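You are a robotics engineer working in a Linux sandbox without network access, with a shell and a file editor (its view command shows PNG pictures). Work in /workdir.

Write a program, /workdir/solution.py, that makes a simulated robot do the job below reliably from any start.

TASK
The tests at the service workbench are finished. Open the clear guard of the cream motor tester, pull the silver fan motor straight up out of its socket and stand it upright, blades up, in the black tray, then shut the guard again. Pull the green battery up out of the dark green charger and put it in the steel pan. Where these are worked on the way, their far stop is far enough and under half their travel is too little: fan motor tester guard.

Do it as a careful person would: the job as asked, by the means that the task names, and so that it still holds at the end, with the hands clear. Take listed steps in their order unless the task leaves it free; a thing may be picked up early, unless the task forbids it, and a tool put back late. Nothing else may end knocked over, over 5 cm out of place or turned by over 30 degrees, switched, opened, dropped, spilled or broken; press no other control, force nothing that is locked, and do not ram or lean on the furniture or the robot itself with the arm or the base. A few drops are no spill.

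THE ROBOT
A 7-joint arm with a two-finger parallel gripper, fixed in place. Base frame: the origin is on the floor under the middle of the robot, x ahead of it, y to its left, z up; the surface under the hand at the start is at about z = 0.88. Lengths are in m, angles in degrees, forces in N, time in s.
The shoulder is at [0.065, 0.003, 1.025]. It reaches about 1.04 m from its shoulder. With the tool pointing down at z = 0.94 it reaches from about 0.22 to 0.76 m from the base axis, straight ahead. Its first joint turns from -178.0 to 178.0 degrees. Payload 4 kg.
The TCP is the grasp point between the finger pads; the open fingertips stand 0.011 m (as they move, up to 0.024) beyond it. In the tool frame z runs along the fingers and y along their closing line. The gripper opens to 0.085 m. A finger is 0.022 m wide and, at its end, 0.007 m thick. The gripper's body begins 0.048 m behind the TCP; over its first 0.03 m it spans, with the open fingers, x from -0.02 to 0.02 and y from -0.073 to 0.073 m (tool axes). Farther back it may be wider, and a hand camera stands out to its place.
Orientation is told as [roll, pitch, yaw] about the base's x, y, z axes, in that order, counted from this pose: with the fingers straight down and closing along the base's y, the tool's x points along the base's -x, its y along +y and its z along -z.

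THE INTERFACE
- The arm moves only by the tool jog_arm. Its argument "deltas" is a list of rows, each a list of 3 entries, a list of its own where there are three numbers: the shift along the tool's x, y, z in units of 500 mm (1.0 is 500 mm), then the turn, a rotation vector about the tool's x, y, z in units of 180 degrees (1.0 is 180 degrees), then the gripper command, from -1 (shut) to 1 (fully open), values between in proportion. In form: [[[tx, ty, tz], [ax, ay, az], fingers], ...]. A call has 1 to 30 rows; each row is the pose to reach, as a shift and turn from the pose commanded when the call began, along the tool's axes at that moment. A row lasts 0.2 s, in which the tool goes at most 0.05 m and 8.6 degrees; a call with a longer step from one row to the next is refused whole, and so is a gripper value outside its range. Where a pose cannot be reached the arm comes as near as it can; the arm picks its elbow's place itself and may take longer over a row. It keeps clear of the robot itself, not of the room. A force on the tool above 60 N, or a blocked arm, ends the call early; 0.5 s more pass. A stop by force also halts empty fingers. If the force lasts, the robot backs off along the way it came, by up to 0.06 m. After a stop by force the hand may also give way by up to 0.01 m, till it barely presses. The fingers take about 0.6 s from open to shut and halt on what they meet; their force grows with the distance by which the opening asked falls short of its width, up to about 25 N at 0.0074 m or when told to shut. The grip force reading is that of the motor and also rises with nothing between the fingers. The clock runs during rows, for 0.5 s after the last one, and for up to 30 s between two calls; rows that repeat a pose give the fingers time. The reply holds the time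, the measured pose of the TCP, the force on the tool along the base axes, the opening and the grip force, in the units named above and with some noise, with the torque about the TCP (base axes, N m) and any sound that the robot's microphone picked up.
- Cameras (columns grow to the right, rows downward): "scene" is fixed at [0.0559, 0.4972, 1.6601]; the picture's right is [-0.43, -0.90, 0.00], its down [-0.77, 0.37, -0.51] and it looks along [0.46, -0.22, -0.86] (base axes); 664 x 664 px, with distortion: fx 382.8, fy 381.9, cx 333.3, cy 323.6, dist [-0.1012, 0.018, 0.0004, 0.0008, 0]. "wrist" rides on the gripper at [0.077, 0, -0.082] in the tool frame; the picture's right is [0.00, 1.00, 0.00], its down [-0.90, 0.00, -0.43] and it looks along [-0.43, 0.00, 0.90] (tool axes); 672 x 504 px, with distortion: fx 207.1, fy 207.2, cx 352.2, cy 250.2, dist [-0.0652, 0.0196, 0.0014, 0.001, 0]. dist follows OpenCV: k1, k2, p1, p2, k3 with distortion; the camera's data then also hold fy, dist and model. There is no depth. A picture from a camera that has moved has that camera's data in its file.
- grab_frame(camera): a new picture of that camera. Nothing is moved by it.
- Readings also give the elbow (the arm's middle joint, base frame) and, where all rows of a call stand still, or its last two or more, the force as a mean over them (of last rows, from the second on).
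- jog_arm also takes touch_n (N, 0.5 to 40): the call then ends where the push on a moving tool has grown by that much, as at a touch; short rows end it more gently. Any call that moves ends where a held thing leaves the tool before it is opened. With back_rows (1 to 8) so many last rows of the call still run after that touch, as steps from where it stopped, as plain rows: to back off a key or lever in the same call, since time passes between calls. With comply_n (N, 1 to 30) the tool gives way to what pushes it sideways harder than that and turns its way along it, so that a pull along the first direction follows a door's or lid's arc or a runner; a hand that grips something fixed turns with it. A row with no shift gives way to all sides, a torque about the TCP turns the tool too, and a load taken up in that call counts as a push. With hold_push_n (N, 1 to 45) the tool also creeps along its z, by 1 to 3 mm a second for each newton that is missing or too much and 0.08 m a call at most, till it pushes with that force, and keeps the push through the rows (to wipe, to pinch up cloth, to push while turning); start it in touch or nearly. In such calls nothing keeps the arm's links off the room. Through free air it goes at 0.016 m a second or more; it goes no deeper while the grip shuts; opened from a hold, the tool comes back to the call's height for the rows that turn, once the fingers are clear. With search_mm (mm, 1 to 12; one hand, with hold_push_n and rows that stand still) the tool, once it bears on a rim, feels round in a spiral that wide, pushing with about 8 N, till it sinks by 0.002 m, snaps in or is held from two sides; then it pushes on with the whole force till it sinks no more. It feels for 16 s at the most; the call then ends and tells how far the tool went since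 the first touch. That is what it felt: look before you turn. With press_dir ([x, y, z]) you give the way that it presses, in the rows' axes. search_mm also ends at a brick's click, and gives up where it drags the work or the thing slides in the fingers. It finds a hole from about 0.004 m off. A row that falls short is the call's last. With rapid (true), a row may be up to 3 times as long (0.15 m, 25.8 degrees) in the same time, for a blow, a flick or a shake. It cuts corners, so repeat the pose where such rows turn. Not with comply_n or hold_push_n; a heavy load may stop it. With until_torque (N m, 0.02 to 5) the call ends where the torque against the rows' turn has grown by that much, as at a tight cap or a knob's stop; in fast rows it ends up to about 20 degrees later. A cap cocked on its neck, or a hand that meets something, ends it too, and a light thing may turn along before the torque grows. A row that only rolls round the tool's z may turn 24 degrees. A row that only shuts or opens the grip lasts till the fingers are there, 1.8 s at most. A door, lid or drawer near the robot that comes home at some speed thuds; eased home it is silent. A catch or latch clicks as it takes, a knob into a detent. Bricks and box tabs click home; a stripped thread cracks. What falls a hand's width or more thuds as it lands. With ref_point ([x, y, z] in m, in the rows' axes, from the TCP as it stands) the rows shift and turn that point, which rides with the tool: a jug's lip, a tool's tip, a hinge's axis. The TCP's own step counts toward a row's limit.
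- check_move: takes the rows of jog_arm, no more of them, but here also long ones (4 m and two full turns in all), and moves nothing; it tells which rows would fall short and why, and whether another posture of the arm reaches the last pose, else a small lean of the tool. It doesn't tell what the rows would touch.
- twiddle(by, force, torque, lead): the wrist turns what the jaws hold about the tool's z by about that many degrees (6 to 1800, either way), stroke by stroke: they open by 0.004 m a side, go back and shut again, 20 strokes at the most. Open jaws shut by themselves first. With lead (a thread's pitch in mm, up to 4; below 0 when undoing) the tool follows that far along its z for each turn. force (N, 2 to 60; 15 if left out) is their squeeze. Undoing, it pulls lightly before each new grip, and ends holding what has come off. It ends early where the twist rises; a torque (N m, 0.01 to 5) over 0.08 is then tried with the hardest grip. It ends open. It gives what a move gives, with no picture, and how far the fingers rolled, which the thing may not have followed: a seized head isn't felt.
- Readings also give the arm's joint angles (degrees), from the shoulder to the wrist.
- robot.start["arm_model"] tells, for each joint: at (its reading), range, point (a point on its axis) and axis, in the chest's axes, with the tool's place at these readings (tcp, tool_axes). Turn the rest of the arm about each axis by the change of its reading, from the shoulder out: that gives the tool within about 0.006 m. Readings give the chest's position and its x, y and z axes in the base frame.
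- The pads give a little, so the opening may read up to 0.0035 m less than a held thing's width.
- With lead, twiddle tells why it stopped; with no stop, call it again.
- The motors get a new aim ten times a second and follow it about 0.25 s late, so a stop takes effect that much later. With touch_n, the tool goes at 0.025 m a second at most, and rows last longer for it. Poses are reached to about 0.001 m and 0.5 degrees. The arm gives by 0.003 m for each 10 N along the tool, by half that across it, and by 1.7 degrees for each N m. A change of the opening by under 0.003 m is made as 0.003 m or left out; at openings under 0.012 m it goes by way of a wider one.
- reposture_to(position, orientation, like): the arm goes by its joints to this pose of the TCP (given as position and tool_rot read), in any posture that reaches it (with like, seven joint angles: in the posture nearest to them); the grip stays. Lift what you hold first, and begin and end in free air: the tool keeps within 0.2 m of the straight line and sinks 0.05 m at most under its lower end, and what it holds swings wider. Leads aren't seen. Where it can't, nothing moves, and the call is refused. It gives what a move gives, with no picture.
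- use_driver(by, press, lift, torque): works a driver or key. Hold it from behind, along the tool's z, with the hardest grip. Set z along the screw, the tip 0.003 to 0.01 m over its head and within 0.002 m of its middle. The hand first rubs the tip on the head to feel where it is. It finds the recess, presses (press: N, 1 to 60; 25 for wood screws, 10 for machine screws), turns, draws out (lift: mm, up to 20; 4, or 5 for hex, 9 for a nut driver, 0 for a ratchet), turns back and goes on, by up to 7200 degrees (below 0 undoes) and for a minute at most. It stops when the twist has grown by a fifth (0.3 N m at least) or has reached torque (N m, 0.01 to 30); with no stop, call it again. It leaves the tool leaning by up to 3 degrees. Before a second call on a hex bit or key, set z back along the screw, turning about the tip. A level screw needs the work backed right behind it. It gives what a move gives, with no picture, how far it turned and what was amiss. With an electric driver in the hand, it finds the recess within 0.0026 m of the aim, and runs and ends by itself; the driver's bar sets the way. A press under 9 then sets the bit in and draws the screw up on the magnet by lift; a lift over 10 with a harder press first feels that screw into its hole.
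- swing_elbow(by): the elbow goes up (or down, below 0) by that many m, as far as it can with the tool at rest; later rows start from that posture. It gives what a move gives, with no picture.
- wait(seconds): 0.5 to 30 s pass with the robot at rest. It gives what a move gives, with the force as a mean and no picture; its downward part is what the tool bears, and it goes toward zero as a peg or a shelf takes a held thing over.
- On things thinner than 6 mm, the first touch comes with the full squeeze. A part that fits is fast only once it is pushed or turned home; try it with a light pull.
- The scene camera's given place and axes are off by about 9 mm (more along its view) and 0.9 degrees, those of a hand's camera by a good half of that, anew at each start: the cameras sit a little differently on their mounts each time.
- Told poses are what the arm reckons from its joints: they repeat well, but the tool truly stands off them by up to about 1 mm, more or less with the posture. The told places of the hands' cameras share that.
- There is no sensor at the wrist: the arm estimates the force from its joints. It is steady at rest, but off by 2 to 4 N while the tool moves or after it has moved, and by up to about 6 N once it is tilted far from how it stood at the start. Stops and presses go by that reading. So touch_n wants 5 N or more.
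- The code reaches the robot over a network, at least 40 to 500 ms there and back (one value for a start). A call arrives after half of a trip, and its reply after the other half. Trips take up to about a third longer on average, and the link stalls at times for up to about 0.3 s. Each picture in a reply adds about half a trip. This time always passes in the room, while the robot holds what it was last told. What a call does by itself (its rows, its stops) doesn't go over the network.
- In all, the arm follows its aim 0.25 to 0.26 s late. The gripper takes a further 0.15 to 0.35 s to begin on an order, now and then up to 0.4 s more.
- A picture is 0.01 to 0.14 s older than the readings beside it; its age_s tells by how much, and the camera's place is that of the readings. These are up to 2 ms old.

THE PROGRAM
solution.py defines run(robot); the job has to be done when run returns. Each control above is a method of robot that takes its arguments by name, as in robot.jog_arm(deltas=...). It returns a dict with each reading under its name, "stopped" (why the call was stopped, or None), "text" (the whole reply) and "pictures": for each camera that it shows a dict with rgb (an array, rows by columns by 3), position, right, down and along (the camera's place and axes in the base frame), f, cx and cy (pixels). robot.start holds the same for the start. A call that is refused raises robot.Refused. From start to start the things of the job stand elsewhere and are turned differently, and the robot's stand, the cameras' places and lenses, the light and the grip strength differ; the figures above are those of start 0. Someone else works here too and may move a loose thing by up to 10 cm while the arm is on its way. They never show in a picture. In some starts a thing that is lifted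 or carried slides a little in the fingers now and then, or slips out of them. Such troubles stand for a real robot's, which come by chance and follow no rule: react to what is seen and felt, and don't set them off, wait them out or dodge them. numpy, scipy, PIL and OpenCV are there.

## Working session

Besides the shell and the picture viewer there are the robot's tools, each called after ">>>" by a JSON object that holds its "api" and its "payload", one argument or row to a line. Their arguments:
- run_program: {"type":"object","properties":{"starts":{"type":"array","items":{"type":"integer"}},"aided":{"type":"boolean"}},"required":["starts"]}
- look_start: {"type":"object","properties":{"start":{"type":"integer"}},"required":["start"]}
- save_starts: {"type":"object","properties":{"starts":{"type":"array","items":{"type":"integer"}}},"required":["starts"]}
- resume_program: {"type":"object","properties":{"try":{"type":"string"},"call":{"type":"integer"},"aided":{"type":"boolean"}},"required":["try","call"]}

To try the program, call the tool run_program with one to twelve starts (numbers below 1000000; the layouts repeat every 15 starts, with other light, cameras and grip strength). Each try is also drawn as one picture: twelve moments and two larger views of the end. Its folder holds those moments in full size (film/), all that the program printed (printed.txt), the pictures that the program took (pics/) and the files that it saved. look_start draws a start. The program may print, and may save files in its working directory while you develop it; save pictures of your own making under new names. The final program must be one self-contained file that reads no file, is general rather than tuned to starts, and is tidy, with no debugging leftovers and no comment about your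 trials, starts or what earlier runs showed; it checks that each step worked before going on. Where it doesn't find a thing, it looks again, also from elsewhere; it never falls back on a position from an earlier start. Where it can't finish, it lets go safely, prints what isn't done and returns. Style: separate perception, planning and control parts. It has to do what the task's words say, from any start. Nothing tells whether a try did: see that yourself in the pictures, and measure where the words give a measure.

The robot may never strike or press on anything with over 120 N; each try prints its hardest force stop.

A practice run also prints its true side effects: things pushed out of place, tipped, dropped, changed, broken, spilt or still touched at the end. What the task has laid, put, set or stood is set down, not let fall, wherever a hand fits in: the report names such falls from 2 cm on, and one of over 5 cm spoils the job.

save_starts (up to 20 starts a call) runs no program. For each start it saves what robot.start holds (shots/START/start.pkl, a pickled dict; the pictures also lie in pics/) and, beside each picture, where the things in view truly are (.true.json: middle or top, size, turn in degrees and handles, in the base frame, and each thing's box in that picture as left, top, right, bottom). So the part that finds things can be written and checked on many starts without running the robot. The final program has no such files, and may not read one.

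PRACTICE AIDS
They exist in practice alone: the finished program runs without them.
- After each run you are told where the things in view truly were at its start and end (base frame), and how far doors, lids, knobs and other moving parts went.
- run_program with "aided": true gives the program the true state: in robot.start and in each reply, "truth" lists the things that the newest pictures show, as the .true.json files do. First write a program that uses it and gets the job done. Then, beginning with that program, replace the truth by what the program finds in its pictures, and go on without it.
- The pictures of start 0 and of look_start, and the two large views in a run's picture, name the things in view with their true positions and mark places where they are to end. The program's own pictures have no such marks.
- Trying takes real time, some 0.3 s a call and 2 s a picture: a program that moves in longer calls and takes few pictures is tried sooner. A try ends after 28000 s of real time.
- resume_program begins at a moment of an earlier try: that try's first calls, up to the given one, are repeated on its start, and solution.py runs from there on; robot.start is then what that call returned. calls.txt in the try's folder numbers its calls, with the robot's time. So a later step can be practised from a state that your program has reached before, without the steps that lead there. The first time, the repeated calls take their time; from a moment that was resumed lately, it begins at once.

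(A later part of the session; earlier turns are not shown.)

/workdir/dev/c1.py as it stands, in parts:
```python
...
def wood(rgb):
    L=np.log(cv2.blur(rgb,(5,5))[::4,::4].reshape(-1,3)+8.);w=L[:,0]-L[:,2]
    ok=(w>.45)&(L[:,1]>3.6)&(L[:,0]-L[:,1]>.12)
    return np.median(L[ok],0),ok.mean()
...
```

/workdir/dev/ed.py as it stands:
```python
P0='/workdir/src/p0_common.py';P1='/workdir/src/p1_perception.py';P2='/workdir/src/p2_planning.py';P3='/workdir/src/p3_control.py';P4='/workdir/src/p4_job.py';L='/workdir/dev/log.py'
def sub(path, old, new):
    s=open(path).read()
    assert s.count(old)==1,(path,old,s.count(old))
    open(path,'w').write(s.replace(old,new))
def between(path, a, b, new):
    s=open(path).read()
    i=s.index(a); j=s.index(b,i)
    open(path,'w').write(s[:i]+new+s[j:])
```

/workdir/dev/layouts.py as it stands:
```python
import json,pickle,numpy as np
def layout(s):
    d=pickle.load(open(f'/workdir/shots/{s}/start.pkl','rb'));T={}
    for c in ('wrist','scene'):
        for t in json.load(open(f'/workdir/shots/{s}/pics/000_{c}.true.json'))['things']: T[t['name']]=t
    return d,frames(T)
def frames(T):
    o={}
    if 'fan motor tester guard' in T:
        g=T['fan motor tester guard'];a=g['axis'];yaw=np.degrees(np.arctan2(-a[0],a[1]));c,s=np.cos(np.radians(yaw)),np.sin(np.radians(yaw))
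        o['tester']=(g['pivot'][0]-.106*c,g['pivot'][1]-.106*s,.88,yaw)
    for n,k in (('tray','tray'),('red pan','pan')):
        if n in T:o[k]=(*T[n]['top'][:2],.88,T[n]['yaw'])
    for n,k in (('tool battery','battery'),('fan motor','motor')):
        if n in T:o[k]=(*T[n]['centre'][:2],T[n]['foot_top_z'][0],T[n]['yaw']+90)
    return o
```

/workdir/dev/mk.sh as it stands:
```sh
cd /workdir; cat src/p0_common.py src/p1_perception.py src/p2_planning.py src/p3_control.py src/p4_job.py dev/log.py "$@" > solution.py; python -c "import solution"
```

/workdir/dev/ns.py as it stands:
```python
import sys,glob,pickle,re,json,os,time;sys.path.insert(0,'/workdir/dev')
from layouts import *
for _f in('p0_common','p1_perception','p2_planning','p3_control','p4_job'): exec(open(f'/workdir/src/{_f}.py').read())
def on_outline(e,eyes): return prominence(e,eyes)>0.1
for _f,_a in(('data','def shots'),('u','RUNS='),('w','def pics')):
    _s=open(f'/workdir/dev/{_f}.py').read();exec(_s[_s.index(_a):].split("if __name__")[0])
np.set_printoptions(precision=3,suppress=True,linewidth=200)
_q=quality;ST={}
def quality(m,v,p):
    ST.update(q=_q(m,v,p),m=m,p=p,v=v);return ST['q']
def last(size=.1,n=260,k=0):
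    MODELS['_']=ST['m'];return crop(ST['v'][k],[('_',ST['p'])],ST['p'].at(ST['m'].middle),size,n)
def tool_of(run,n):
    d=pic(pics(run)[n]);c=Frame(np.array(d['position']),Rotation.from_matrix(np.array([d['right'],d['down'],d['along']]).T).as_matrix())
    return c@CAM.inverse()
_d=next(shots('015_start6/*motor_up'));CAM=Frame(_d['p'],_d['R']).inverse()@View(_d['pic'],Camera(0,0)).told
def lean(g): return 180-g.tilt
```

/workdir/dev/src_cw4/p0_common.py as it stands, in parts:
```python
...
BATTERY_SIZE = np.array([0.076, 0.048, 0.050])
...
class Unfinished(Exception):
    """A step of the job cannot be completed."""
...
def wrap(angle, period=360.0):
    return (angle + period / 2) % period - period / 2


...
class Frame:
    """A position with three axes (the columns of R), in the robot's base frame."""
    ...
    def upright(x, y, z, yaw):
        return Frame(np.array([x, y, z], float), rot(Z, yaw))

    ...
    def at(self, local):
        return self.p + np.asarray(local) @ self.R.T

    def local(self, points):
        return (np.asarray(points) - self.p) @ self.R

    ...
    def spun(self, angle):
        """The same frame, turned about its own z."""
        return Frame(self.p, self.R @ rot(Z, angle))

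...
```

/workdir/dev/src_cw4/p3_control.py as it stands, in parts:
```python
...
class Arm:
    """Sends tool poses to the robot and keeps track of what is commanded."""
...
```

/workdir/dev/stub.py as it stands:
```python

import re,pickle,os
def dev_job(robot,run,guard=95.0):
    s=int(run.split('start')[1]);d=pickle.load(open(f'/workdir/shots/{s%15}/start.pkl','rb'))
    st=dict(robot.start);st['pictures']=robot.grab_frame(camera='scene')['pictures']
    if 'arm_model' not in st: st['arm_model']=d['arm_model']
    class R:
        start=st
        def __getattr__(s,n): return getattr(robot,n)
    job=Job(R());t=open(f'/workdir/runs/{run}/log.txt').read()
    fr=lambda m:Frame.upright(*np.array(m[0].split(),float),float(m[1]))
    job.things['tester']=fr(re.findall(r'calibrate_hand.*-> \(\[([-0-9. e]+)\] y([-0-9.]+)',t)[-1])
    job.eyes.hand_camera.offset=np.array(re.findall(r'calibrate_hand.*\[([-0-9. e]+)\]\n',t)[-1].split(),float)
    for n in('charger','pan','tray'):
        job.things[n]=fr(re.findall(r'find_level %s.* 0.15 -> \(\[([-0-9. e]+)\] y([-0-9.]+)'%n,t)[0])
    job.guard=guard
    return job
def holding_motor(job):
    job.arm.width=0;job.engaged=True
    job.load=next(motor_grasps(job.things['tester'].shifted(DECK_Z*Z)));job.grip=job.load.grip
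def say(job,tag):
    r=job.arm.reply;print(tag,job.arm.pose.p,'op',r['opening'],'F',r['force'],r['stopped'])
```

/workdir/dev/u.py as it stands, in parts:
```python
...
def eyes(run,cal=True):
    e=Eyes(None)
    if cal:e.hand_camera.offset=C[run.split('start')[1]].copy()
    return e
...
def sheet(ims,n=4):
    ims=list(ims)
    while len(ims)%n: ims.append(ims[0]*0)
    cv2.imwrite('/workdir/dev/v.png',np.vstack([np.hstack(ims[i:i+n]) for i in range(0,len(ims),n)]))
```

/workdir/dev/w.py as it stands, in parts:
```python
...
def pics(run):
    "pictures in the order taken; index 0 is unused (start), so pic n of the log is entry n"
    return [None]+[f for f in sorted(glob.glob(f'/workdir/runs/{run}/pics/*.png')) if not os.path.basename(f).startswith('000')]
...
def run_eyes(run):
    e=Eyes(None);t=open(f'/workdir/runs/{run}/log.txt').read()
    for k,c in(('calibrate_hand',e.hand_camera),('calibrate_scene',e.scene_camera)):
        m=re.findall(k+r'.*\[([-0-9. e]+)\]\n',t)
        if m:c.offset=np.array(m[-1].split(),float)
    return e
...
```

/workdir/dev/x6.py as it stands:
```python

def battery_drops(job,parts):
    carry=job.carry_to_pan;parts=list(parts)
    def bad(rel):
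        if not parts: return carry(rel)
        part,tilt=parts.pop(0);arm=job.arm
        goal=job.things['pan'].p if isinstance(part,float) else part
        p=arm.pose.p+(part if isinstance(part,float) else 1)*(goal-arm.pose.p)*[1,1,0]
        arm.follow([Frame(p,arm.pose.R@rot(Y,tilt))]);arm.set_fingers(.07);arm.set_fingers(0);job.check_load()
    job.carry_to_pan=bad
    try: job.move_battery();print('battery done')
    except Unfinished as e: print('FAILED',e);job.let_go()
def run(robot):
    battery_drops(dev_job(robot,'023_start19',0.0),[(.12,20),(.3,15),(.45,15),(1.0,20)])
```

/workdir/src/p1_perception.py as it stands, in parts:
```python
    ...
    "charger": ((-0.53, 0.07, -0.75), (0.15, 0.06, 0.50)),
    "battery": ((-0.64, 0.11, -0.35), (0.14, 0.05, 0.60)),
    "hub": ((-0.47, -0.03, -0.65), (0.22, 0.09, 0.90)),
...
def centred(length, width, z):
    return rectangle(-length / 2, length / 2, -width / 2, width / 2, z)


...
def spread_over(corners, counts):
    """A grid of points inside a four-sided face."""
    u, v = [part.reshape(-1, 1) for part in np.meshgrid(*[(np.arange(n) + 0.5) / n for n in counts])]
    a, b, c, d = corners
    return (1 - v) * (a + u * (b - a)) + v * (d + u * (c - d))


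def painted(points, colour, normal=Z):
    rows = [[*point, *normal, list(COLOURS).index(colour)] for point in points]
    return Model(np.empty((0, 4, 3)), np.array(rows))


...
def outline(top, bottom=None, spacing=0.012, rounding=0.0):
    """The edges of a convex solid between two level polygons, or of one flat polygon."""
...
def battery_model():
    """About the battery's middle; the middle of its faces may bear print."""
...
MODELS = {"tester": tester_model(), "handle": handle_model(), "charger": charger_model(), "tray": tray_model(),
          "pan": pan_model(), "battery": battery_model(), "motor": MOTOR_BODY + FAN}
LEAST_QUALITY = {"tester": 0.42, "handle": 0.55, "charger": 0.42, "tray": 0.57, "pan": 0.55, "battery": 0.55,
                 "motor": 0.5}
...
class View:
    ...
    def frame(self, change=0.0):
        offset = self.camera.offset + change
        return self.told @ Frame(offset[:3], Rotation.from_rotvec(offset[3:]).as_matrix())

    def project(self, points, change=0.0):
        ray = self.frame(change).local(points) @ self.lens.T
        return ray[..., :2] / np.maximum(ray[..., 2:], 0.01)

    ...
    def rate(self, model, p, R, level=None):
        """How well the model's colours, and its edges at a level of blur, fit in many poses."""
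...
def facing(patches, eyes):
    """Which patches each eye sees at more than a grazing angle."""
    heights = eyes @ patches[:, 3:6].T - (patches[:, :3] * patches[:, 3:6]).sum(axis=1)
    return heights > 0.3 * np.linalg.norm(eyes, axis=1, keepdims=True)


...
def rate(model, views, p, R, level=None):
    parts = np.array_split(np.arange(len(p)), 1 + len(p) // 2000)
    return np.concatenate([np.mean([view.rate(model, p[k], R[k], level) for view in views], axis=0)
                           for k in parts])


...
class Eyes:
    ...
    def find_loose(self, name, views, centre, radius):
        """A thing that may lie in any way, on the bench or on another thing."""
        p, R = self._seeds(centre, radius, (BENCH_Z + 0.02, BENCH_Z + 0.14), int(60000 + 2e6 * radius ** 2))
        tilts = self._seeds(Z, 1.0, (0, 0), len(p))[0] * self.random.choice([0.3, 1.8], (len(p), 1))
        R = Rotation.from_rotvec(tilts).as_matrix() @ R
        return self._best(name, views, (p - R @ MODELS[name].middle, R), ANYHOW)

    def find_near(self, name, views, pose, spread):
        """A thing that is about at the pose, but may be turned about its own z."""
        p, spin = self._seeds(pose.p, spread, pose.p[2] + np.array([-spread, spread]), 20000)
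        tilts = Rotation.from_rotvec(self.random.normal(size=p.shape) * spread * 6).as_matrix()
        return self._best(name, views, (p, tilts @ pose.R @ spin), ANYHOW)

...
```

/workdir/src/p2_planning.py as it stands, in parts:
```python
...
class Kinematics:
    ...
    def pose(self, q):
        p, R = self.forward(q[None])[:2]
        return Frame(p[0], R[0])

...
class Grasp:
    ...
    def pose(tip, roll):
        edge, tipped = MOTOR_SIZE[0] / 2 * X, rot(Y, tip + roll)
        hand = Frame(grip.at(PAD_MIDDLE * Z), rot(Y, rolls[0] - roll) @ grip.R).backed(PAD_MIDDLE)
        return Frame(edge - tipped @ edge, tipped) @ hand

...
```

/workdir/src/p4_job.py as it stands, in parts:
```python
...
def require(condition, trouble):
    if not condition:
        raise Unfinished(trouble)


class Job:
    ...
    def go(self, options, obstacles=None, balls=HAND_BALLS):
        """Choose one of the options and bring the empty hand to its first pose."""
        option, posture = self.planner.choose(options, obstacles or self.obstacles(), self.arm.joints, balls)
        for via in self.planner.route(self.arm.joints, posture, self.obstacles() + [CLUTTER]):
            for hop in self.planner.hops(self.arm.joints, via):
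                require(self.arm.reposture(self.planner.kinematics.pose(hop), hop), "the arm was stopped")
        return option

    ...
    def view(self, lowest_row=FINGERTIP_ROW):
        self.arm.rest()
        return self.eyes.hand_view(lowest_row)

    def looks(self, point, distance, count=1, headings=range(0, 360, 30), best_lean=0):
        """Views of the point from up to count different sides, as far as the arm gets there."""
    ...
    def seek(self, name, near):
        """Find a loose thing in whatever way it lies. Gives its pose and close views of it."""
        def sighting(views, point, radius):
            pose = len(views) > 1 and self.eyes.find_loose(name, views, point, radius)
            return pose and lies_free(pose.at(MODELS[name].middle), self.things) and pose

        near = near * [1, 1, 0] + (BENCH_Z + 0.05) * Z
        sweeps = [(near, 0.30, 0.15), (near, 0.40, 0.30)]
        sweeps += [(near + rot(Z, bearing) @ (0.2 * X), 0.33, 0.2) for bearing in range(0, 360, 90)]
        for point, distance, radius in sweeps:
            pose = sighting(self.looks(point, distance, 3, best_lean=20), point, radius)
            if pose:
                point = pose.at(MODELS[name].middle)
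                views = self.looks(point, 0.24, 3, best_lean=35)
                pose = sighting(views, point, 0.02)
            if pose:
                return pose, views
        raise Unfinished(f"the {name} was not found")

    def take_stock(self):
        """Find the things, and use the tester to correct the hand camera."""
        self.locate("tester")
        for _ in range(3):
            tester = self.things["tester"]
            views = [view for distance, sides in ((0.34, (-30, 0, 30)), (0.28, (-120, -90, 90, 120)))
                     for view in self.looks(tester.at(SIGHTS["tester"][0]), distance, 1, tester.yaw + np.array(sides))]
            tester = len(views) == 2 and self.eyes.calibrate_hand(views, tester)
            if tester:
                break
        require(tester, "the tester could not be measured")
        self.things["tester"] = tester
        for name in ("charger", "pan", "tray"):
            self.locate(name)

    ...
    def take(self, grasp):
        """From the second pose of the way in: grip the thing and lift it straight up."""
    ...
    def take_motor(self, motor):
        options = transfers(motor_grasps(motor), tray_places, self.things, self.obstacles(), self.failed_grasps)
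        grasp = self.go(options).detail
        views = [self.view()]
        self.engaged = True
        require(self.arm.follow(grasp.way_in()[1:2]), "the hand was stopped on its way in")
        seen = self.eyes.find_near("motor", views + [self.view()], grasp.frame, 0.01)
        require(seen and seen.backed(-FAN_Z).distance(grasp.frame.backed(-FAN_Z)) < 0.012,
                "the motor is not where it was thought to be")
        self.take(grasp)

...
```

View /workdir/dev/v.png

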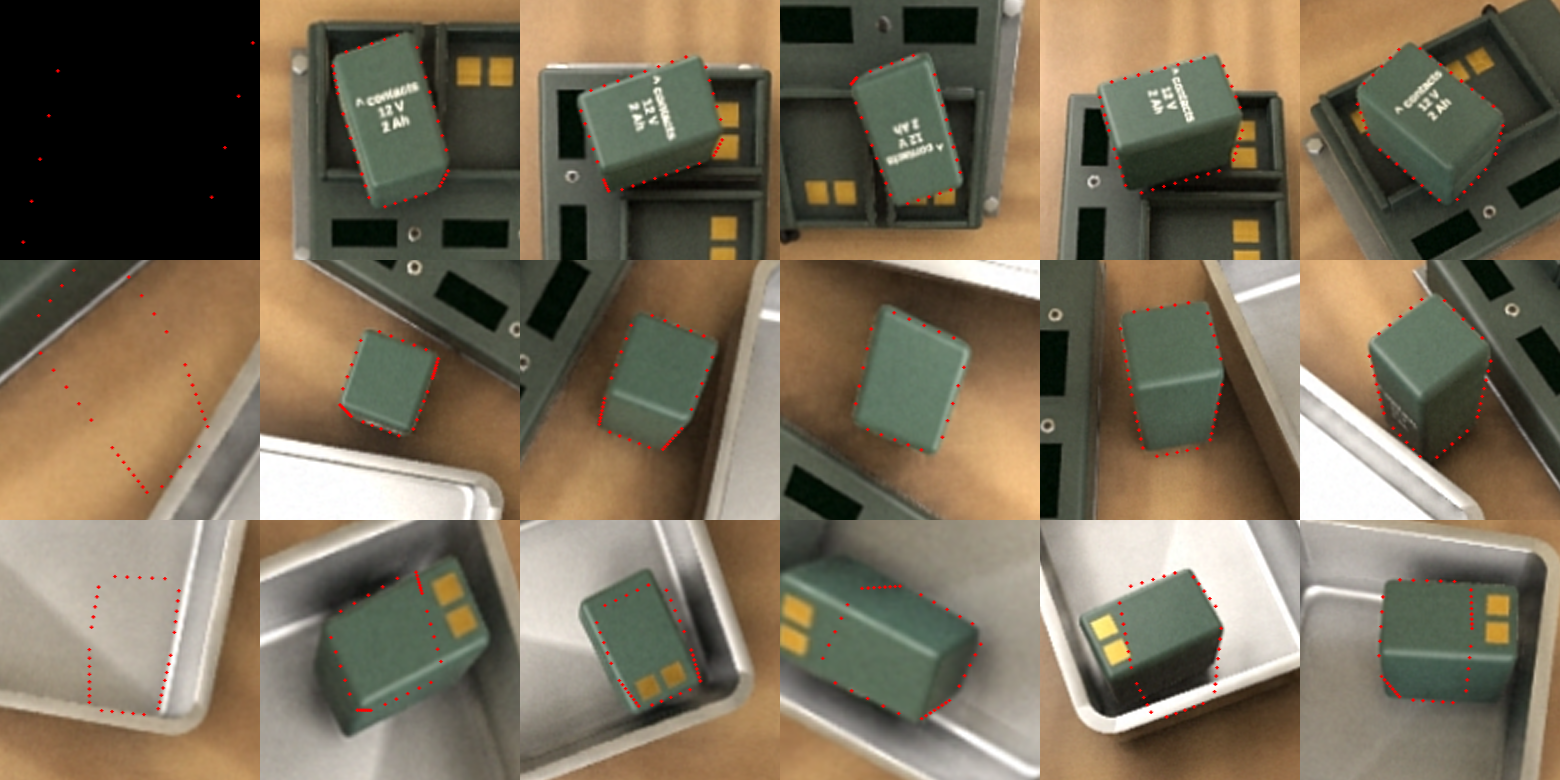

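```bash
cd /workdir/dev && awk '/^t355 seek/,/^t392/' ../runs/030_start19/log.txt | cut -c1-220; grep -n "limit" ../runs/030_start19/log.txt | cut -c1-200; awk '$2>355 && $2<395' ../runs/030_start19/calls.txt; ls ../runs/030_start19/film; python - <<'EOF'
from ed import *
between(P1,'def battery_model():','def fan_model','''def battery_model():
    """About the battery's middle; its top bears print and its bottom contacts."""
    half = BATTERY_SIZE / 2
    top = centred(*BATTERY_SIZE[:2] - 0.001, half[2] - 0.001)
    model = outline(top, top * [1, 1, -1], 0.008, 0.005)
    for axis, side in itertools.product(range(3), (-1, 1)):
        points = spread_over(np.roll(centred(2, 2, side), axis + 1, axis=1) * half, (6, 6) if axis == 2 else (3, 3))
        model += painted(points[(axis < 2) | (np.abs(points[:, 1]) > 0.018)], "battery", side * np.eye(3)[axis])
    return model


''')
EOF
cat > b1.py <<'EOF'
from ns import *
run='030_start19';e=run_eyes('023_start19')
ims=[]
for n0,c in((3,(.141,-.571,.952)),(10,(.096,-.437,.913)),(17,(.026,-.451,.915)),(24,(.01,-.302,.909)),(30,(.01,-.302,.909))):
  for ns in(range(n0,n0+3),range(n0+3,n0+6),range(n0,n0+6)):
    V=[view(e,run,n+2) for n in ns];t=time.time();e.find_loose('battery',V,np.array(c),.15 if ns[-1]==n0+2 else .02);p=ST['p']
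    print(ns,p.p,'%.0f %.0f q%.2f'%(p.yaw,p.tilt,ST['q']),[round(float(rate(ST['m'],[v],p.p[None],p.R[None])[0]),2) for v in V],'%.0fs'%(time.time()-t))
EOF
python b1.py
```

```text
t355 seek battery [ 0.124 -0.49   1.012] -> [2] op 0.0851 tcp [ 0.051 -0.515  1.063]
t355 route -> [2] 
t374 find_level pan [1] [ 0.088 -0.301  0.88 ] 0.15 -> ([ 0.088 -0.301  0.88 ] y20.3 t0.0) q0.84 pic16
t374 choose cost 0.01 n300
t374 route -> [2] 
t385   stop: stopped in row 6: the force on the tool changed by as much as was aske [] [ 0.096 -0.437  0.968] op 0.0703 [0.2, 1.6, 1.6]
t385 take RAISED the fingers met something on their way in
t392 let_go -> None op 0.0851 tcp [ 0.092 -0.436  1.138]
176 358.2 s reposture_to
177 360.7 s reposture_to
178 364.2 s reposture_to
179 367.0 s reposture_to
180 369.8 s reposture_to
181 372.6 s reposture_to
182 373.7 s wait
183 373.8 s grab_frame
184 378.4 s reposture_to
185 380.4 s reposture_to
186 381.6 s jog_arm
187 383.5 s jog_arm
188 385.2 s jog_arm
189 388.7 s jog_arm
190 390.3 s jog_arm
191 391.5 s jog_arm
192 394.8 s reposture_to
00_124s.png
01_151s.png
02_168s.png
03_193s.png
04_229s.png
05_270s.png
06_322s.png
07_380s.png
08_452s.png
09_503s.png
10_595s.png
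11_676s.png
range(3, 6) [ 0.141 -0.571  0.952] 108 1 q0.80 [0.88, 0.67, 0.9] 1s
range(6, 9) [ 0.141 -0.571  0.952] -72 3 q0.54 [-0.3, 0.66, 0.84] 1s
range(3, 9) [ 0.141 -0.57   0.953] -72 2 q0.64 [0.83, 0.47, 0.9, -0.32, 0.64, 0.84] 2s
range(10, 13) [ 0.097 -0.438  0.916] 83 88 q0.88 [0.98, 0.98, 0.97] 1s
range(13, 16) [ 0.096 -0.438  0.916] -155 90 q0.70 [0.95, 0.06, 0.95] 1s
range(10, 16) [ 0.097 -0.437  0.915] -3 90 q0.79 [0.98, 0.98, 0.97, 0.95, 0.06, 0.95] 1s
range(17, 20) [ 0.029 -0.449  0.917] -179 91 q0.83 [0.99, 0.83, 0.99] 1s
range(20, 23) [ 0.03  -0.458  0.918] 107 112 q0.58 [0.18, 0.98, 0.9] 1s
range(17, 23) [ 0.029 -0.45   0.916] 144 91 q0.73 [0.99, 0.76, 0.98, 0.81, 0.13, 0.96] 1s
range(24, 27) [ 0.011 -0.312  0.894] -24 97 q0.62 [0.99, 0.97, 0.13] 1s
range(27, 30) [ 0.01  -0.303  0.906] 115 3 q0.64 [0.46, 0.58, 0.57] 1s
range(24, 30) [ 0.01  -0.302  0.907] -63 1 q0.68 [0.82, 0.86, 0.13, 0.72, 0.71, 0.67] 1s
range(30, 33) [ 0.006 -0.302  0.903] -63 2 q0.69 [0.6, 0.0, 0.67] 1s
range(33, 36) [ 0.01  -0.302  0.907] 116 1 q0.51 [-0.28, 0.69, 0.59] 1s
range(30, 36) [ 0.009 -0.302  0.907] -64 3 q0.54 [0.62, 0.0, 0.58, -0.33, 0.48, 0.53] 2s
```

```bash
cd /workdir/dev && cat > b2.py <<'EOF'
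from ns import *
run='030_start19';e=run_eyes('023_start19')
def tones(v,f,m):
    red, green, blue = np.log(cv2.GaussianBlur(v.rgb, (0, 0), 1.0) + 8).transpose(2, 0, 1)
    tone = np.dstack([red - blue, green - (red + blue) / 2, green]);wood = (red - blue > 0.42) & (red - green > 0.12) & (green > 3.6)
    ref=np.median(tone[wood], axis=0)
    P=m.patches[facing(m.patches,f.local(v.frame().p)[None])[0]];u=v.project(f.at(P[:,:3])).round().astype(int)
    t=tone[u[:,1],u[:,0]]
    return ref,wood.mean(),np.median(t,axis=0)-ref,np.median(t,axis=0)
f=Frame.upright(.141,-.571,.952,108)
for n in range(5,11): print(n,*tones(view(e,run,n),f,MODELS['battery']))
a=cv2.imread(pics(run)[8]);b=cv2.imread(pics(run)[18]);c=cv2.imread('/workdir/runs/030_start19/film/07_380s.png')
cv2.imwrite('v.png',np.hstack([a,b,cv2.resize(c,(806,504))]))
EOF
python b2.py
```

```text
5 [0.647 0.067 4.993] 0.38706012866720924 [-0.604  0.094 -0.234] [0.042 0.16  4.759]
6 [0.611 0.059 5.   ] 0.27631476960043405 [-0.572  0.091 -0.202] [0.039 0.15  4.798]
7 [0.636 0.062 4.952] 0.3438795876448475 [-0.607  0.094 -0.175] [0.029 0.156 4.777]
8 [0.59  0.058 4.981] 0.29101993954191374 [-0.513  0.108 -0.365] [0.077 0.166 4.616]
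9 [0.644 0.067 4.998] 0.36185472619462855 [-0.614  0.092 -0.308] [0.03  0.158 4.69 ]
10 [0.613 0.057 4.956] 0.23522700848738518 [-0.582  0.104 -0.189] [0.03  0.162 4.767]
```

View /workdir/dev/v.png

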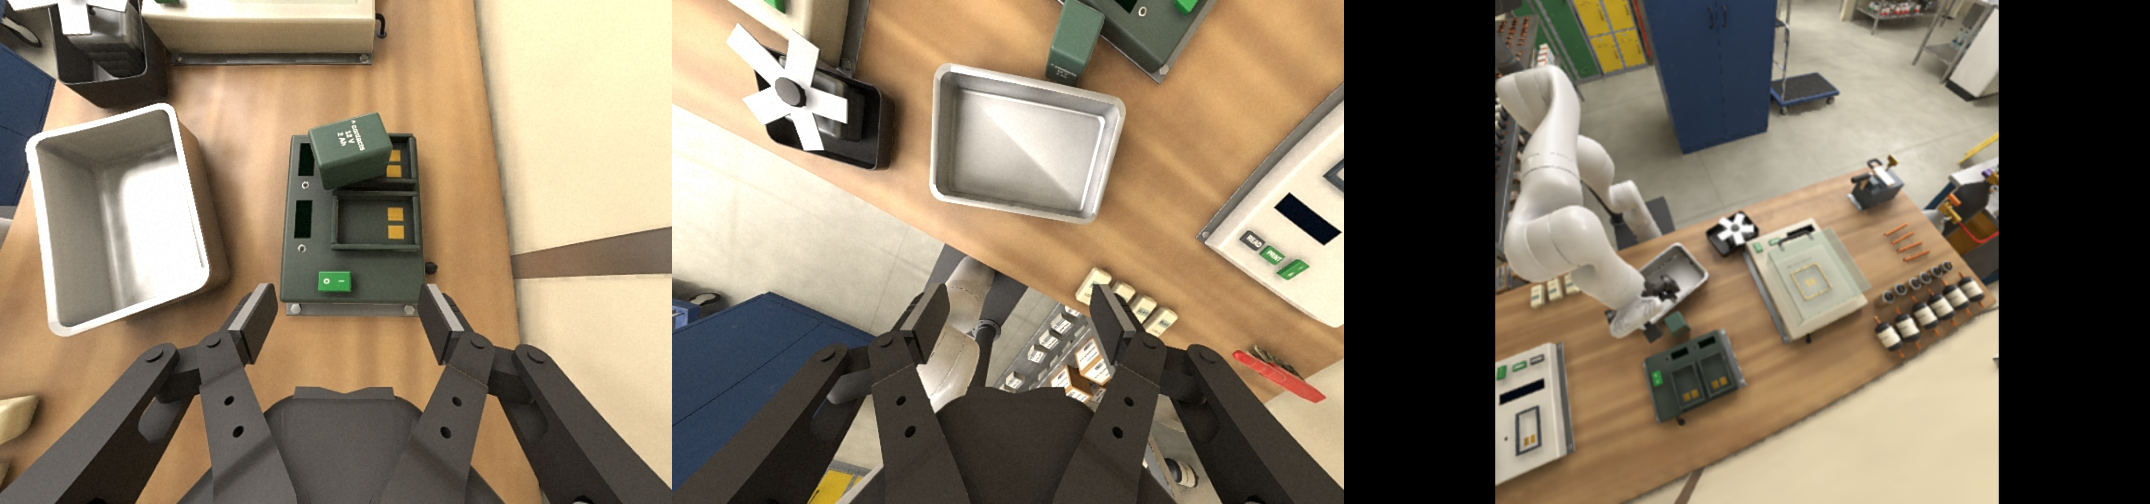

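```bash
cd /workdir/dev && python - <<'EOF'
from ed import *
sub(P1,'"battery": ((-0.64, 0.11, -0.35), (0.14, 0.05, 0.60)),','"battery": ((-0.61, 0.11, -0.35), (0.20, 0.055, 0.65)),')
EOF
python b1.py; cat > x7.py <<'EOF'

def run(robot):
    arm=Arm(robot);print(arm.pose.p);robot.grab_frame(camera='wrist');robot.grab_frame(camera='scene')
EOF
sh mk.sh dev/x7.py
```

```text
range(3, 6) [ 0.141 -0.571  0.952] 108 1 q0.84 [0.96, 0.81, 0.95] 1s
range(6, 9) [ 0.141 -0.571  0.952] 108 2 q0.63 [-0.06, 0.83, 0.94] 1s
range(3, 9) [ 0.141 -0.57   0.953] 108 2 q0.72 [0.94, 0.68, 0.94, -0.09, 0.82, 0.94] 1s
range(10, 13) [ 0.097 -0.437  0.916] -18 89 q0.89 [0.98, 0.97, 0.97] 1s
range(13, 16) [ 0.099 -0.438  0.916] 169 89 q0.71 [0.86, 0.28, 0.95] 1s
range(10, 16) [ 0.097 -0.437  0.915] -3 90 q0.81 [0.98, 0.97, 0.96, 0.98, 0.24, 0.95] 2s
range(17, 20) [ 0.029 -0.449  0.916] 122 91 q0.82 [0.99, 0.85, 0.98] 1s
range(20, 23) [ 0.03  -0.458  0.918] -73 69 q0.59 [0.23, 0.98, 0.91] 1s
range(17, 23) [ 0.029 -0.45   0.916] -34 91 q0.75 [0.99, 0.85, 0.98, 0.92, 0.21, 0.96] 1s
range(24, 27) [ 0.01  -0.302  0.907] -63 1 q0.69 [0.91, 0.95, 0.24] 1s
range(27, 30) [ 0.009 -0.301  0.907] -66 92 q0.66 [0.68, 0.63, 0.58] 1s
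range(24, 30) [ 0.01  -0.302  0.907] -63 1 q0.72 [0.87, 0.9, 0.23, 0.81, 0.83, 0.74] 1s
range(30, 33) [ 0.006 -0.302  0.903] 117 2 q0.75 [0.72, 0.0, 0.79] 1s
range(33, 36) [ 0.01  -0.302  0.907] 116 1 q0.54 [-0.23, 0.79, 0.66] 1s
range(30, 36) [ 0.009 -0.302  0.907] -64 1 q0.61 [0.78, 0.0, 0.72, -0.24, 0.75, 0.66] 1s
```

>>> {"api": "resume_program", "payload": {
  "try": "030_start19",
  "call": 188
}}

```text
start 19: the program ran to its end; ended at 383 s after 2 calls; force stops 0; side effects: tool battery was let fall 3 cm into its place; picture: runs/031_start19/film.png
truly, at the start (base frame, m): fan motor tester guard middle [0.51, -0.47, 1.0], turned to -0.0 degrees (shut 0.0, open 95.0); fan motor middle [0.51, -0.475, 0.959], turned -180.0 degrees; tray top [0.36, -0.205, 0.884], turned 14.0 degrees; tool battery middle [0.155, -0.6, 0.94], turned -180.0 degrees; red pan top [0.088, -0.301, 0.884], turned -159.0 degrees; deli tray middle [0.36, -0.205, 0.9], turned 14.0 degrees; fan motor tester test key middle [0.47, -0.305, 0.934], slid to -0.0 (shut 0.0, open 0.003); fan motor tester power switch middle [0.41, -0.305, 0.936], turned to -7.0 degrees (shut -7.0, open 7.0)
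truly, at the end (base frame, m): fan motor tester guard middle [0.51, -0.47, 1.0], turned to -0.0 degrees (shut 0.0, open 95.0); fan motor middle [0.366, -0.216, 0.913], turned -171.0 degrees; tool battery middle [0.156, -0.599, 0.94], turned 180.0 degrees; red pan top [0.088, -0.301, 0.884], turned -159.0 degrees; drip pan middle [0.088, -0.301, 0.907], turned -159.0 degrees; battery charger power switch middle [0.005, -0.555, 0.921], turned to -7.0 degrees (shut -7.0, open 7.0); fan motor tester power switch middle [0.41, -0.305, 0.936], turned to -7.0 degrees (shut -7.0, open 7.0); fan motor blades middle [0.366, -0.216, 0.95], turned to 4.5 degrees (shut 0.0, open 360.0); deli tray middle [0.36, -0.203, 0.9], turned 14.0 degrees; temperature logger middle [-0.15, -0.165, 0.891], turned -177.0 degrees; fan motor tester test key middle [0.47, -0.305, 0.934], slid to -0.0 (shut 0.0, open 0.003); temperature logger middle [-0.21, -0.165, 0.891], turned -177.0 degrees; logger reader read key middle [-0.315, -0.385, 0.924], slid to -0.0 (shut 0.0, open 0.003)
truly, parts that move: fan motor tester guard turns from 0 (shut) to 95 (open) degrees: -0 at the start, -0 to -0 on the way, -0 at the end; fan motor tester test key slides from 0 (shut) to 3 (open) mm: -0 at the start, -0 to -0 on the way, -0 at the end; fan motor tester power switch turns from -7 (shut) to 7 (open) degrees: -7 at the start, -7 to -7 on the way, -7 at the end; fan motor blades turns from 0 (shut) to 360 (open) degrees: 4.5 at the start, 4.5 to 4.5 on the way, 4.5 at the end; flaring tool screw turns from 0 (shut) to 720 (open) degrees: 0 at the start, 0 to 0 on the way, 0 at the end; flaring tool clamp turns from 0 (shut) to 110 (open) degrees: -0 at the start, -0 to -0 on the way, -0 at the end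; flaring tool wing nut turns from 0 (shut) to 180 (open) degrees: 0 at the start, 0 to 0 on the way, 0 at the end; battery charger power switch turns from -7 (shut) to 7 (open) degrees: -7 at the start, -7 to -7 on the way, -7 at the end
[ 0.097 -0.438  0.94 ]
```

```bash
cd /workdir && python - <<'EOF'
import cv2,glob,numpy as np
fs=sorted(glob.glob('/workdir/runs/031_start19/pics/*wrist.png'));print(fs)
cv2.imwrite('/workdir/dev/v.png',cv2.imread(fs[-1]))
EOF
```

```text
['/workdir/runs/031_start19/pics/232_wrist.png']
```

View /workdir/dev/v.png

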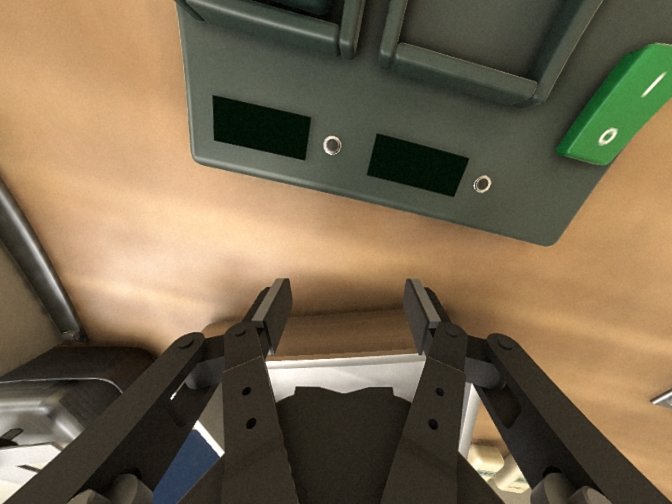

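```bash
cd /workdir/dev && cat > b3.py <<'EOF'
from ns import *
run='030_start19';e=run_eyes('023_start19');ims=[]
for ns,c,k in((range(3,9),(.141,-.571,.952),3),(range(10,16),(.096,-.437,.913),4),(range(13,16),(.096,-.437,.913),1),(range(30,36),(.01,-.302,.909),3)):
    V=[view(e,run,n+2) for n in ns];e.find_loose('battery',V,np.array(c),.02);f=ST['p'];v=V[k];m=ST['m']
    red, green, blue = np.log(cv2.GaussianBlur(v.rgb, (0, 0), 1.0) + 8).transpose(2, 0, 1)
    tone = np.dstack([red - blue, green - (red + blue) / 2, green]);wood = (red - blue > 0.42) & (red - green > 0.12) & (green > 3.6)
    ref=np.median(tone[wood], axis=0)
    P=m.patches[facing(m.patches,f.local(v.frame().p)[None])[0]];u=v.project(f.at(P[:,:3])).round().astype(int)
    print((tone[u[:,1],u[:,0]]-ref).T.round(2),f.R.round(2).tolist());ims.append(last(.07,330,k))
sheet(ims,4)
EOF
python b3.py
```

```text
[[-0.42 -0.43 -0.41 -0.43 -0.47 -0.46 -0.52 -0.48 -0.5  -0.28 -0.41 -0.44 -0.51 -0.49 -0.53 -0.55 -0.55 -0.57 -0.53 -0.55 -0.53]
 [ 0.13  0.14  0.18  0.14  0.19  0.17  0.12  0.19  0.18  0.02  0.02  0.03  0.05  0.04  0.04  0.11  0.09  0.1   0.1   0.1   0.11]
 [-1.04 -0.88 -0.83 -1.1  -0.91 -0.91 -1.1  -0.97 -0.95  0.11  0.13  0.08  0.03  0.03  0.08 -0.23 -0.23 -0.27 -0.34 -0.39 -0.46]] [[-0.31, -0.95, -0.03], [0.95, -0.31, 0.02], [-0.03, -0.02, 1.0]]
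[[-0.64 -0.63 -0.64 -0.65 -0.66 -0.64 -0.64 -0.64 -0.64 -0.47 -0.41 -0.39 -0.35 -0.34 -0.35 -0.22 -0.24 -0.18]
 [ 0.11  0.1   0.1   0.09  0.09  0.1   0.08  0.09  0.09  0.13  0.11  0.11  0.08  0.11  0.08  0.06  0.07  0.03]
 [-0.14 -0.14 -0.15 -0.12 -0.15 -0.16 -0.08 -0.12 -0.15 -0.74 -0.82 -0.88 -0.8  -0.86 -0.94 -0.97 -1.05 -1.2 ]] [[-0.02, -0.97, -0.22], [-0.02, -0.22, 0.97], [-1.0, 0.02, -0.02]]
[[-0.64 -0.64 -0.63 -0.65 -0.65 -0.63 -0.63 -0.64 -0.64 -0.26 -0.3  -0.27 -0.35 -0.34 -0.4  -0.39 -0.41 -0.47]
 [ 0.09  0.09  0.09  0.09  0.09  0.09  0.1   0.1   0.1   0.04  0.1   0.09  0.08  0.12  0.09  0.11  0.11  0.12]
 [-0.11 -0.13 -0.21 -0.12 -0.14 -0.17 -0.14 -0.14 -0.16 -1.1  -0.96 -0.94 -0.92 -0.86 -0.8  -0.87 -0.82 -0.71]] [[-0.05, -0.98, 0.21], [0.01, -0.21, -0.98], [1.0, -0.04, 0.02]]
[[-0.46 -0.43 -0.44 -0.43 -0.45 -0.43 -0.44 -0.43 -0.48 -0.63 -0.64 -0.64 -0.64 -0.64 -0.61 -0.61 -0.61 -0.63 -0.63 -0.62 -0.62]
 [-0.04 -0.02  0.02 -0.02 -0.03  0.04 -0.01 -0.01  0.02  0.08  0.08  0.09  0.1   0.1   0.09  0.01  0.02  0.04  0.05  0.04  0.04]
 [-1.23 -1.24 -1.22 -1.22 -1.15 -1.16 -1.11 -1.07 -0.99 -0.29 -0.3  -0.29 -0.33 -0.41 -0.36  0.08  0.05  0.03 -0.05 -0.02 -0.03]] [[0.44, 0.9, 0.02], [-0.9, 0.44, -0.01], [-0.02, -0.01, 1.0]]
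```

View /workdir/dev/v.png

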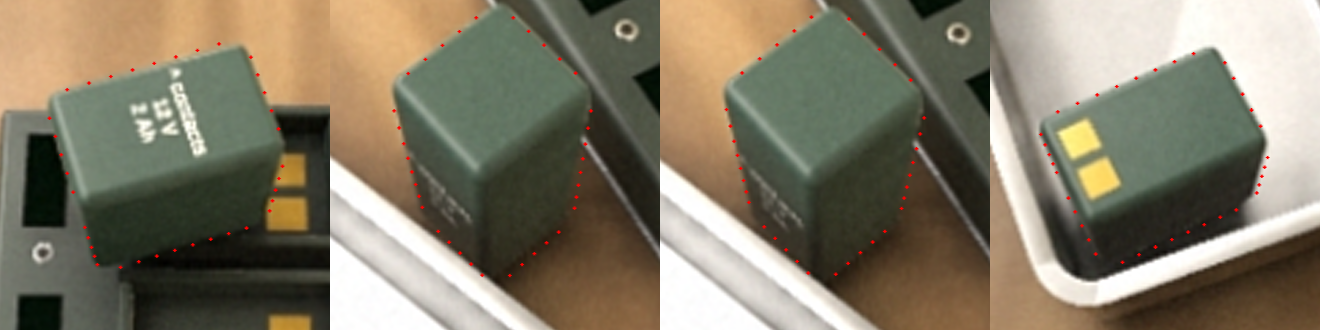

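```bash
cd /workdir/dev && python - <<'EOF'
from ed import *
sub(P1,'"battery": 0.55,','"battery": 0.45,')
between(P4,'        for point, distance, radius in sweeps:','    def take_stock','''        for point, distance, radius in sweeps:
            views = self.looks(point, distance, 3, best_lean=10)
            pose = sighting(views, point, radius)
            if pose:
                point = pose.at(MODELS[name].middle)
                views += self.looks(point, 0.24, 3, best_lean=35)
                pose = sighting(views, point, 0.02)
            if pose:
                return pose, views
        raise Unfinished(f"the {name} was not found")

    def confirm(self, name, pose, views):
        seen, middle = self.eyes.find_near(name, views, pose, 0.01), MODELS[name].middle
        require(seen and np.linalg.norm(seen.at(middle) - pose.at(middle)) < 0.012,
                f"the {name} is not where it was thought to be")

''')
between(P4,'        seen = self.eyes.find_near("motor", views + [self.view()]','        self.take(grasp)','''        self.confirm("motor", motor, views + [self.view()])
''')
sub(P4,'''        grasp = self.go(options).detail
        self.engaged = True
        self.take(grasp)
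''','''        grasp = self.go(options).detail
        self.confirm("battery", battery, [self.view()])
        self.engaged = True
        self.take(grasp)
''')
EOF
cat > m5.py <<'EOF'
from ns import *
e=run_eyes('023_start19')
for run,n0,c in(('026_start19',7,(.546,-.362,.967)),('027_start19',1,(.517,-.206,.926)),('027_start19',10,(.519,-.211,.925)),('027_start19',19,(.53,-.206,.917)),('028_start19',1,(.386,-.204,.921)),('029_start19',1,(.345,-.183,.931))):
  for ns in(range(n0,n0+3),range(n0+3,n0+6),range(n0,n0+6)):
    if run[:3]=='026': ns=[n for n in range(ns[0]-1,ns[-1]) if n>6]
    V=[view(e,run,n+2) for n in ns];t=time.time();e.find_loose('motor',V,np.array(c),.02);p=ST['p']
    side=min((p.spun(a) for a in(0,90,180,270)),key=lambda f:f.R[2,0]+.01*f.R[0,0])
    print(run,list(ns),p.p,'yaw %.0f tilt %.0f roll %.1f q%.2f'%(wrap(p.yaw,90),p.tilt,np.degrees(np.arcsin(side.R[2,1])),ST['q']),'%.0fs'%(time.time()-t))
EOF
python m5.py
```

```text
026_start19 [7, 8] [ 0.546 -0.362  0.93 ] yaw 2 tilt 0 roll -0.1 q0.72 2s
026_start19 [9, 10, 11] [ 0.546 -0.362  0.93 ] yaw -4 tilt 0 roll 0.1 q0.75 3s
026_start19 [7, 8, 9, 10, 11] [ 0.546 -0.362  0.93 ] yaw -1 tilt 0 roll 0.0 q0.73 4s
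027_start19 [1, 2, 3] [ 0.515 -0.168  0.913] yaw 5 tilt 67 roll 0.7 q0.68 2s
027_start19 [4, 5, 6] [ 0.516 -0.169  0.913] yaw 3 tilt 66 roll -1.3 q0.61 4s
027_start19 [1, 2, 3, 4, 5, 6] [ 0.515 -0.168  0.913] yaw 7 tilt 67 roll 1.4 q0.66 8s
027_start19 [10, 11, 12] [ 0.516 -0.179  0.91 ] yaw 2 tilt 62 roll -2.7 q0.63 2s
027_start19 [13, 14, 15] [ 0.518 -0.175  0.912] yaw 2 tilt 67 roll -0.3 q0.61 2s
027_start19 [10, 11, 12, 13, 14, 15] [ 0.518 -0.174  0.912] yaw 2 tilt 67 roll 0.2 q0.66 5s
027_start19 [19, 20, 21] [ 0.528 -0.173  0.914] yaw -1 tilt 68 roll 0.4 q0.66 4s
027_start19 [22, 23, 24] [ 0.528 -0.174  0.911] yaw 5 tilt 68 roll 2.1 q0.70 3s
027_start19 [19, 20, 21, 22, 23, 24] [ 0.528 -0.173  0.912] yaw 8 tilt 67 roll 3.1 q0.66 5s
028_start19 [1, 2, 3] [ 0.386 -0.204  0.884] yaw 28 tilt 0 roll -0.1 q0.74 2sTraceback (most recent call last):
  File "/workdir/dev/m5.py", line 6, in <module>
    V=[view(e,run,n+2) for n in ns];t=time.time();e.find_loose('motor',V,np.array(c),.02);p=ST['p']
       ~~~~^^^^^^^^^^^
  File "<string>", line 13, in view
IndexError: list index out of range
```

```bash
cd /workdir/dev && sed -i 's/\[(.12,20),(.3,15),(.45,15),(1.0,20)\]/[(.3,15),(.62,10),(1.0,20),(1.15,0)]/' x6.py && sh mk.sh dev/stub.py dev/x6.py
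```

```text
(no output)
```

>>> {"api": "resume_program", "payload": {
  "try": "023_start19",
  "call": 87
}}

```text
start 19: the program ran to its end; ended at 970 s after 373 calls; force stops 0; side effects: battery was dropped, not set down; tool battery was let fall 9 cm into its place; picture: runs/032_start19/film.png
truly, at the start (base frame, m): fan motor tester guard middle [0.51, -0.47, 1.0], turned to -0.0 degrees (shut 0.0, open 95.0); fan motor middle [0.51, -0.475, 0.959], turned -180.0 degrees; tray top [0.36, -0.205, 0.884], turned 14.0 degrees; tool battery middle [0.155, -0.6, 0.94], turned -180.0 degrees; red pan top [0.088, -0.301, 0.884], turned -159.0 degrees; deli tray middle [0.36, -0.205, 0.9], turned 14.0 degrees; fan motor tester test key middle [0.47, -0.305, 0.934], slid to -0.0 (shut 0.0, open 0.003); fan motor tester power switch middle [0.41, -0.305, 0.936], turned to -7.0 degrees (shut -7.0, open 7.0)
truly, at the end (base frame, m): fan motor tester guard middle [0.51, -0.47, 1.0], turned to -0.0 degrees (shut 0.0, open 95.0); fan motor middle [0.366, -0.216, 0.913], turned -171.0 degrees; tray top [0.36, -0.203, 0.884], turned 14.0 degrees; tool battery middle [0.087, -0.301, 0.922], turned -170.0 degrees; battery charger power switch middle [0.005, -0.555, 0.921], turned to -7.0 degrees (shut -7.0, open 7.0); drip pan middle [0.088, -0.301, 0.907], turned -159.0 degrees; temperature logger middle [-0.15, -0.165, 0.891], turned -177.0 degrees; logger reader read key middle [-0.315, -0.385, 0.924], slid to -0.0 (shut 0.0, open 0.003); temperature logger middle [-0.21, -0.165, 0.891], turned -177.0 degrees; fan motor blades middle [0.366, -0.216, 0.95], turned to 4.5 degrees (shut 0.0, open 360.0); logger reader print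 key middle [-0.368, -0.385, 0.924], slid to -0.0 (shut 0.0, open 0.003); temperature logger middle [-0.27, -0.165, 0.891], turned -175.0 degrees; fan motor tester power switch middle [0.41, -0.305, 0.936], turned to -7.0 degrees (shut -7.0, open 7.0); deli tray middle [0.36, -0.203, 0.9], turned 14.0 degrees
truly, parts that move: fan motor tester guard turns from 0 (shut) to 95 (open) degrees: -0 at the start, -0 to -0 on the way, -0 at the end; fan motor tester test key slides from 0 (shut) to 3 (open) mm: -0 at the start, -0 to -0 on the way, -0 at the end; fan motor tester power switch turns from -7 (shut) to 7 (open) degrees: -7 at the start, -7 to -7 on the way, -7 at the end; fan motor blades turns from 0 (shut) to 360 (open) degrees: 4.5 at the start, 4.5 to 4.5 on the way, 4.5 at the end; flaring tool screw turns from 0 (shut) to 720 (open) degrees: 0 at the start, 0 to 0 on the way, 0 at the end; flaring tool clamp turns from 0 (shut) to 110 (open) degrees: -0 at the start, -0 to -0 on the way, -0 at the end; flaring tool wing nut turns from 0 (shut) to 180 (open) degrees: 0 at the start, 0 to 0 on the way, 0 at the end; battery charger power switch turns from -7 (shut) to 7 (open) degrees: -7 at the start, -7 to -7 on the way, -7 at the end
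Looking again, because it slipped out of the fingers.
Looking again, because it slipped out of the fingers.
Looking again, because the battery is not where it was thought to be.
Looking again, because the battery is not where it was thought to be.
Looking again, because it slipped out of the fingers.
Looking again, because the battery is not where it was thought to be.
Looking again, because the battery is not where it was thought to be.
Looking again, because it slipped out of the fingers.
Looking again, because it slipped out of the fingers.
FAILED the battery does not lie in the pan
```

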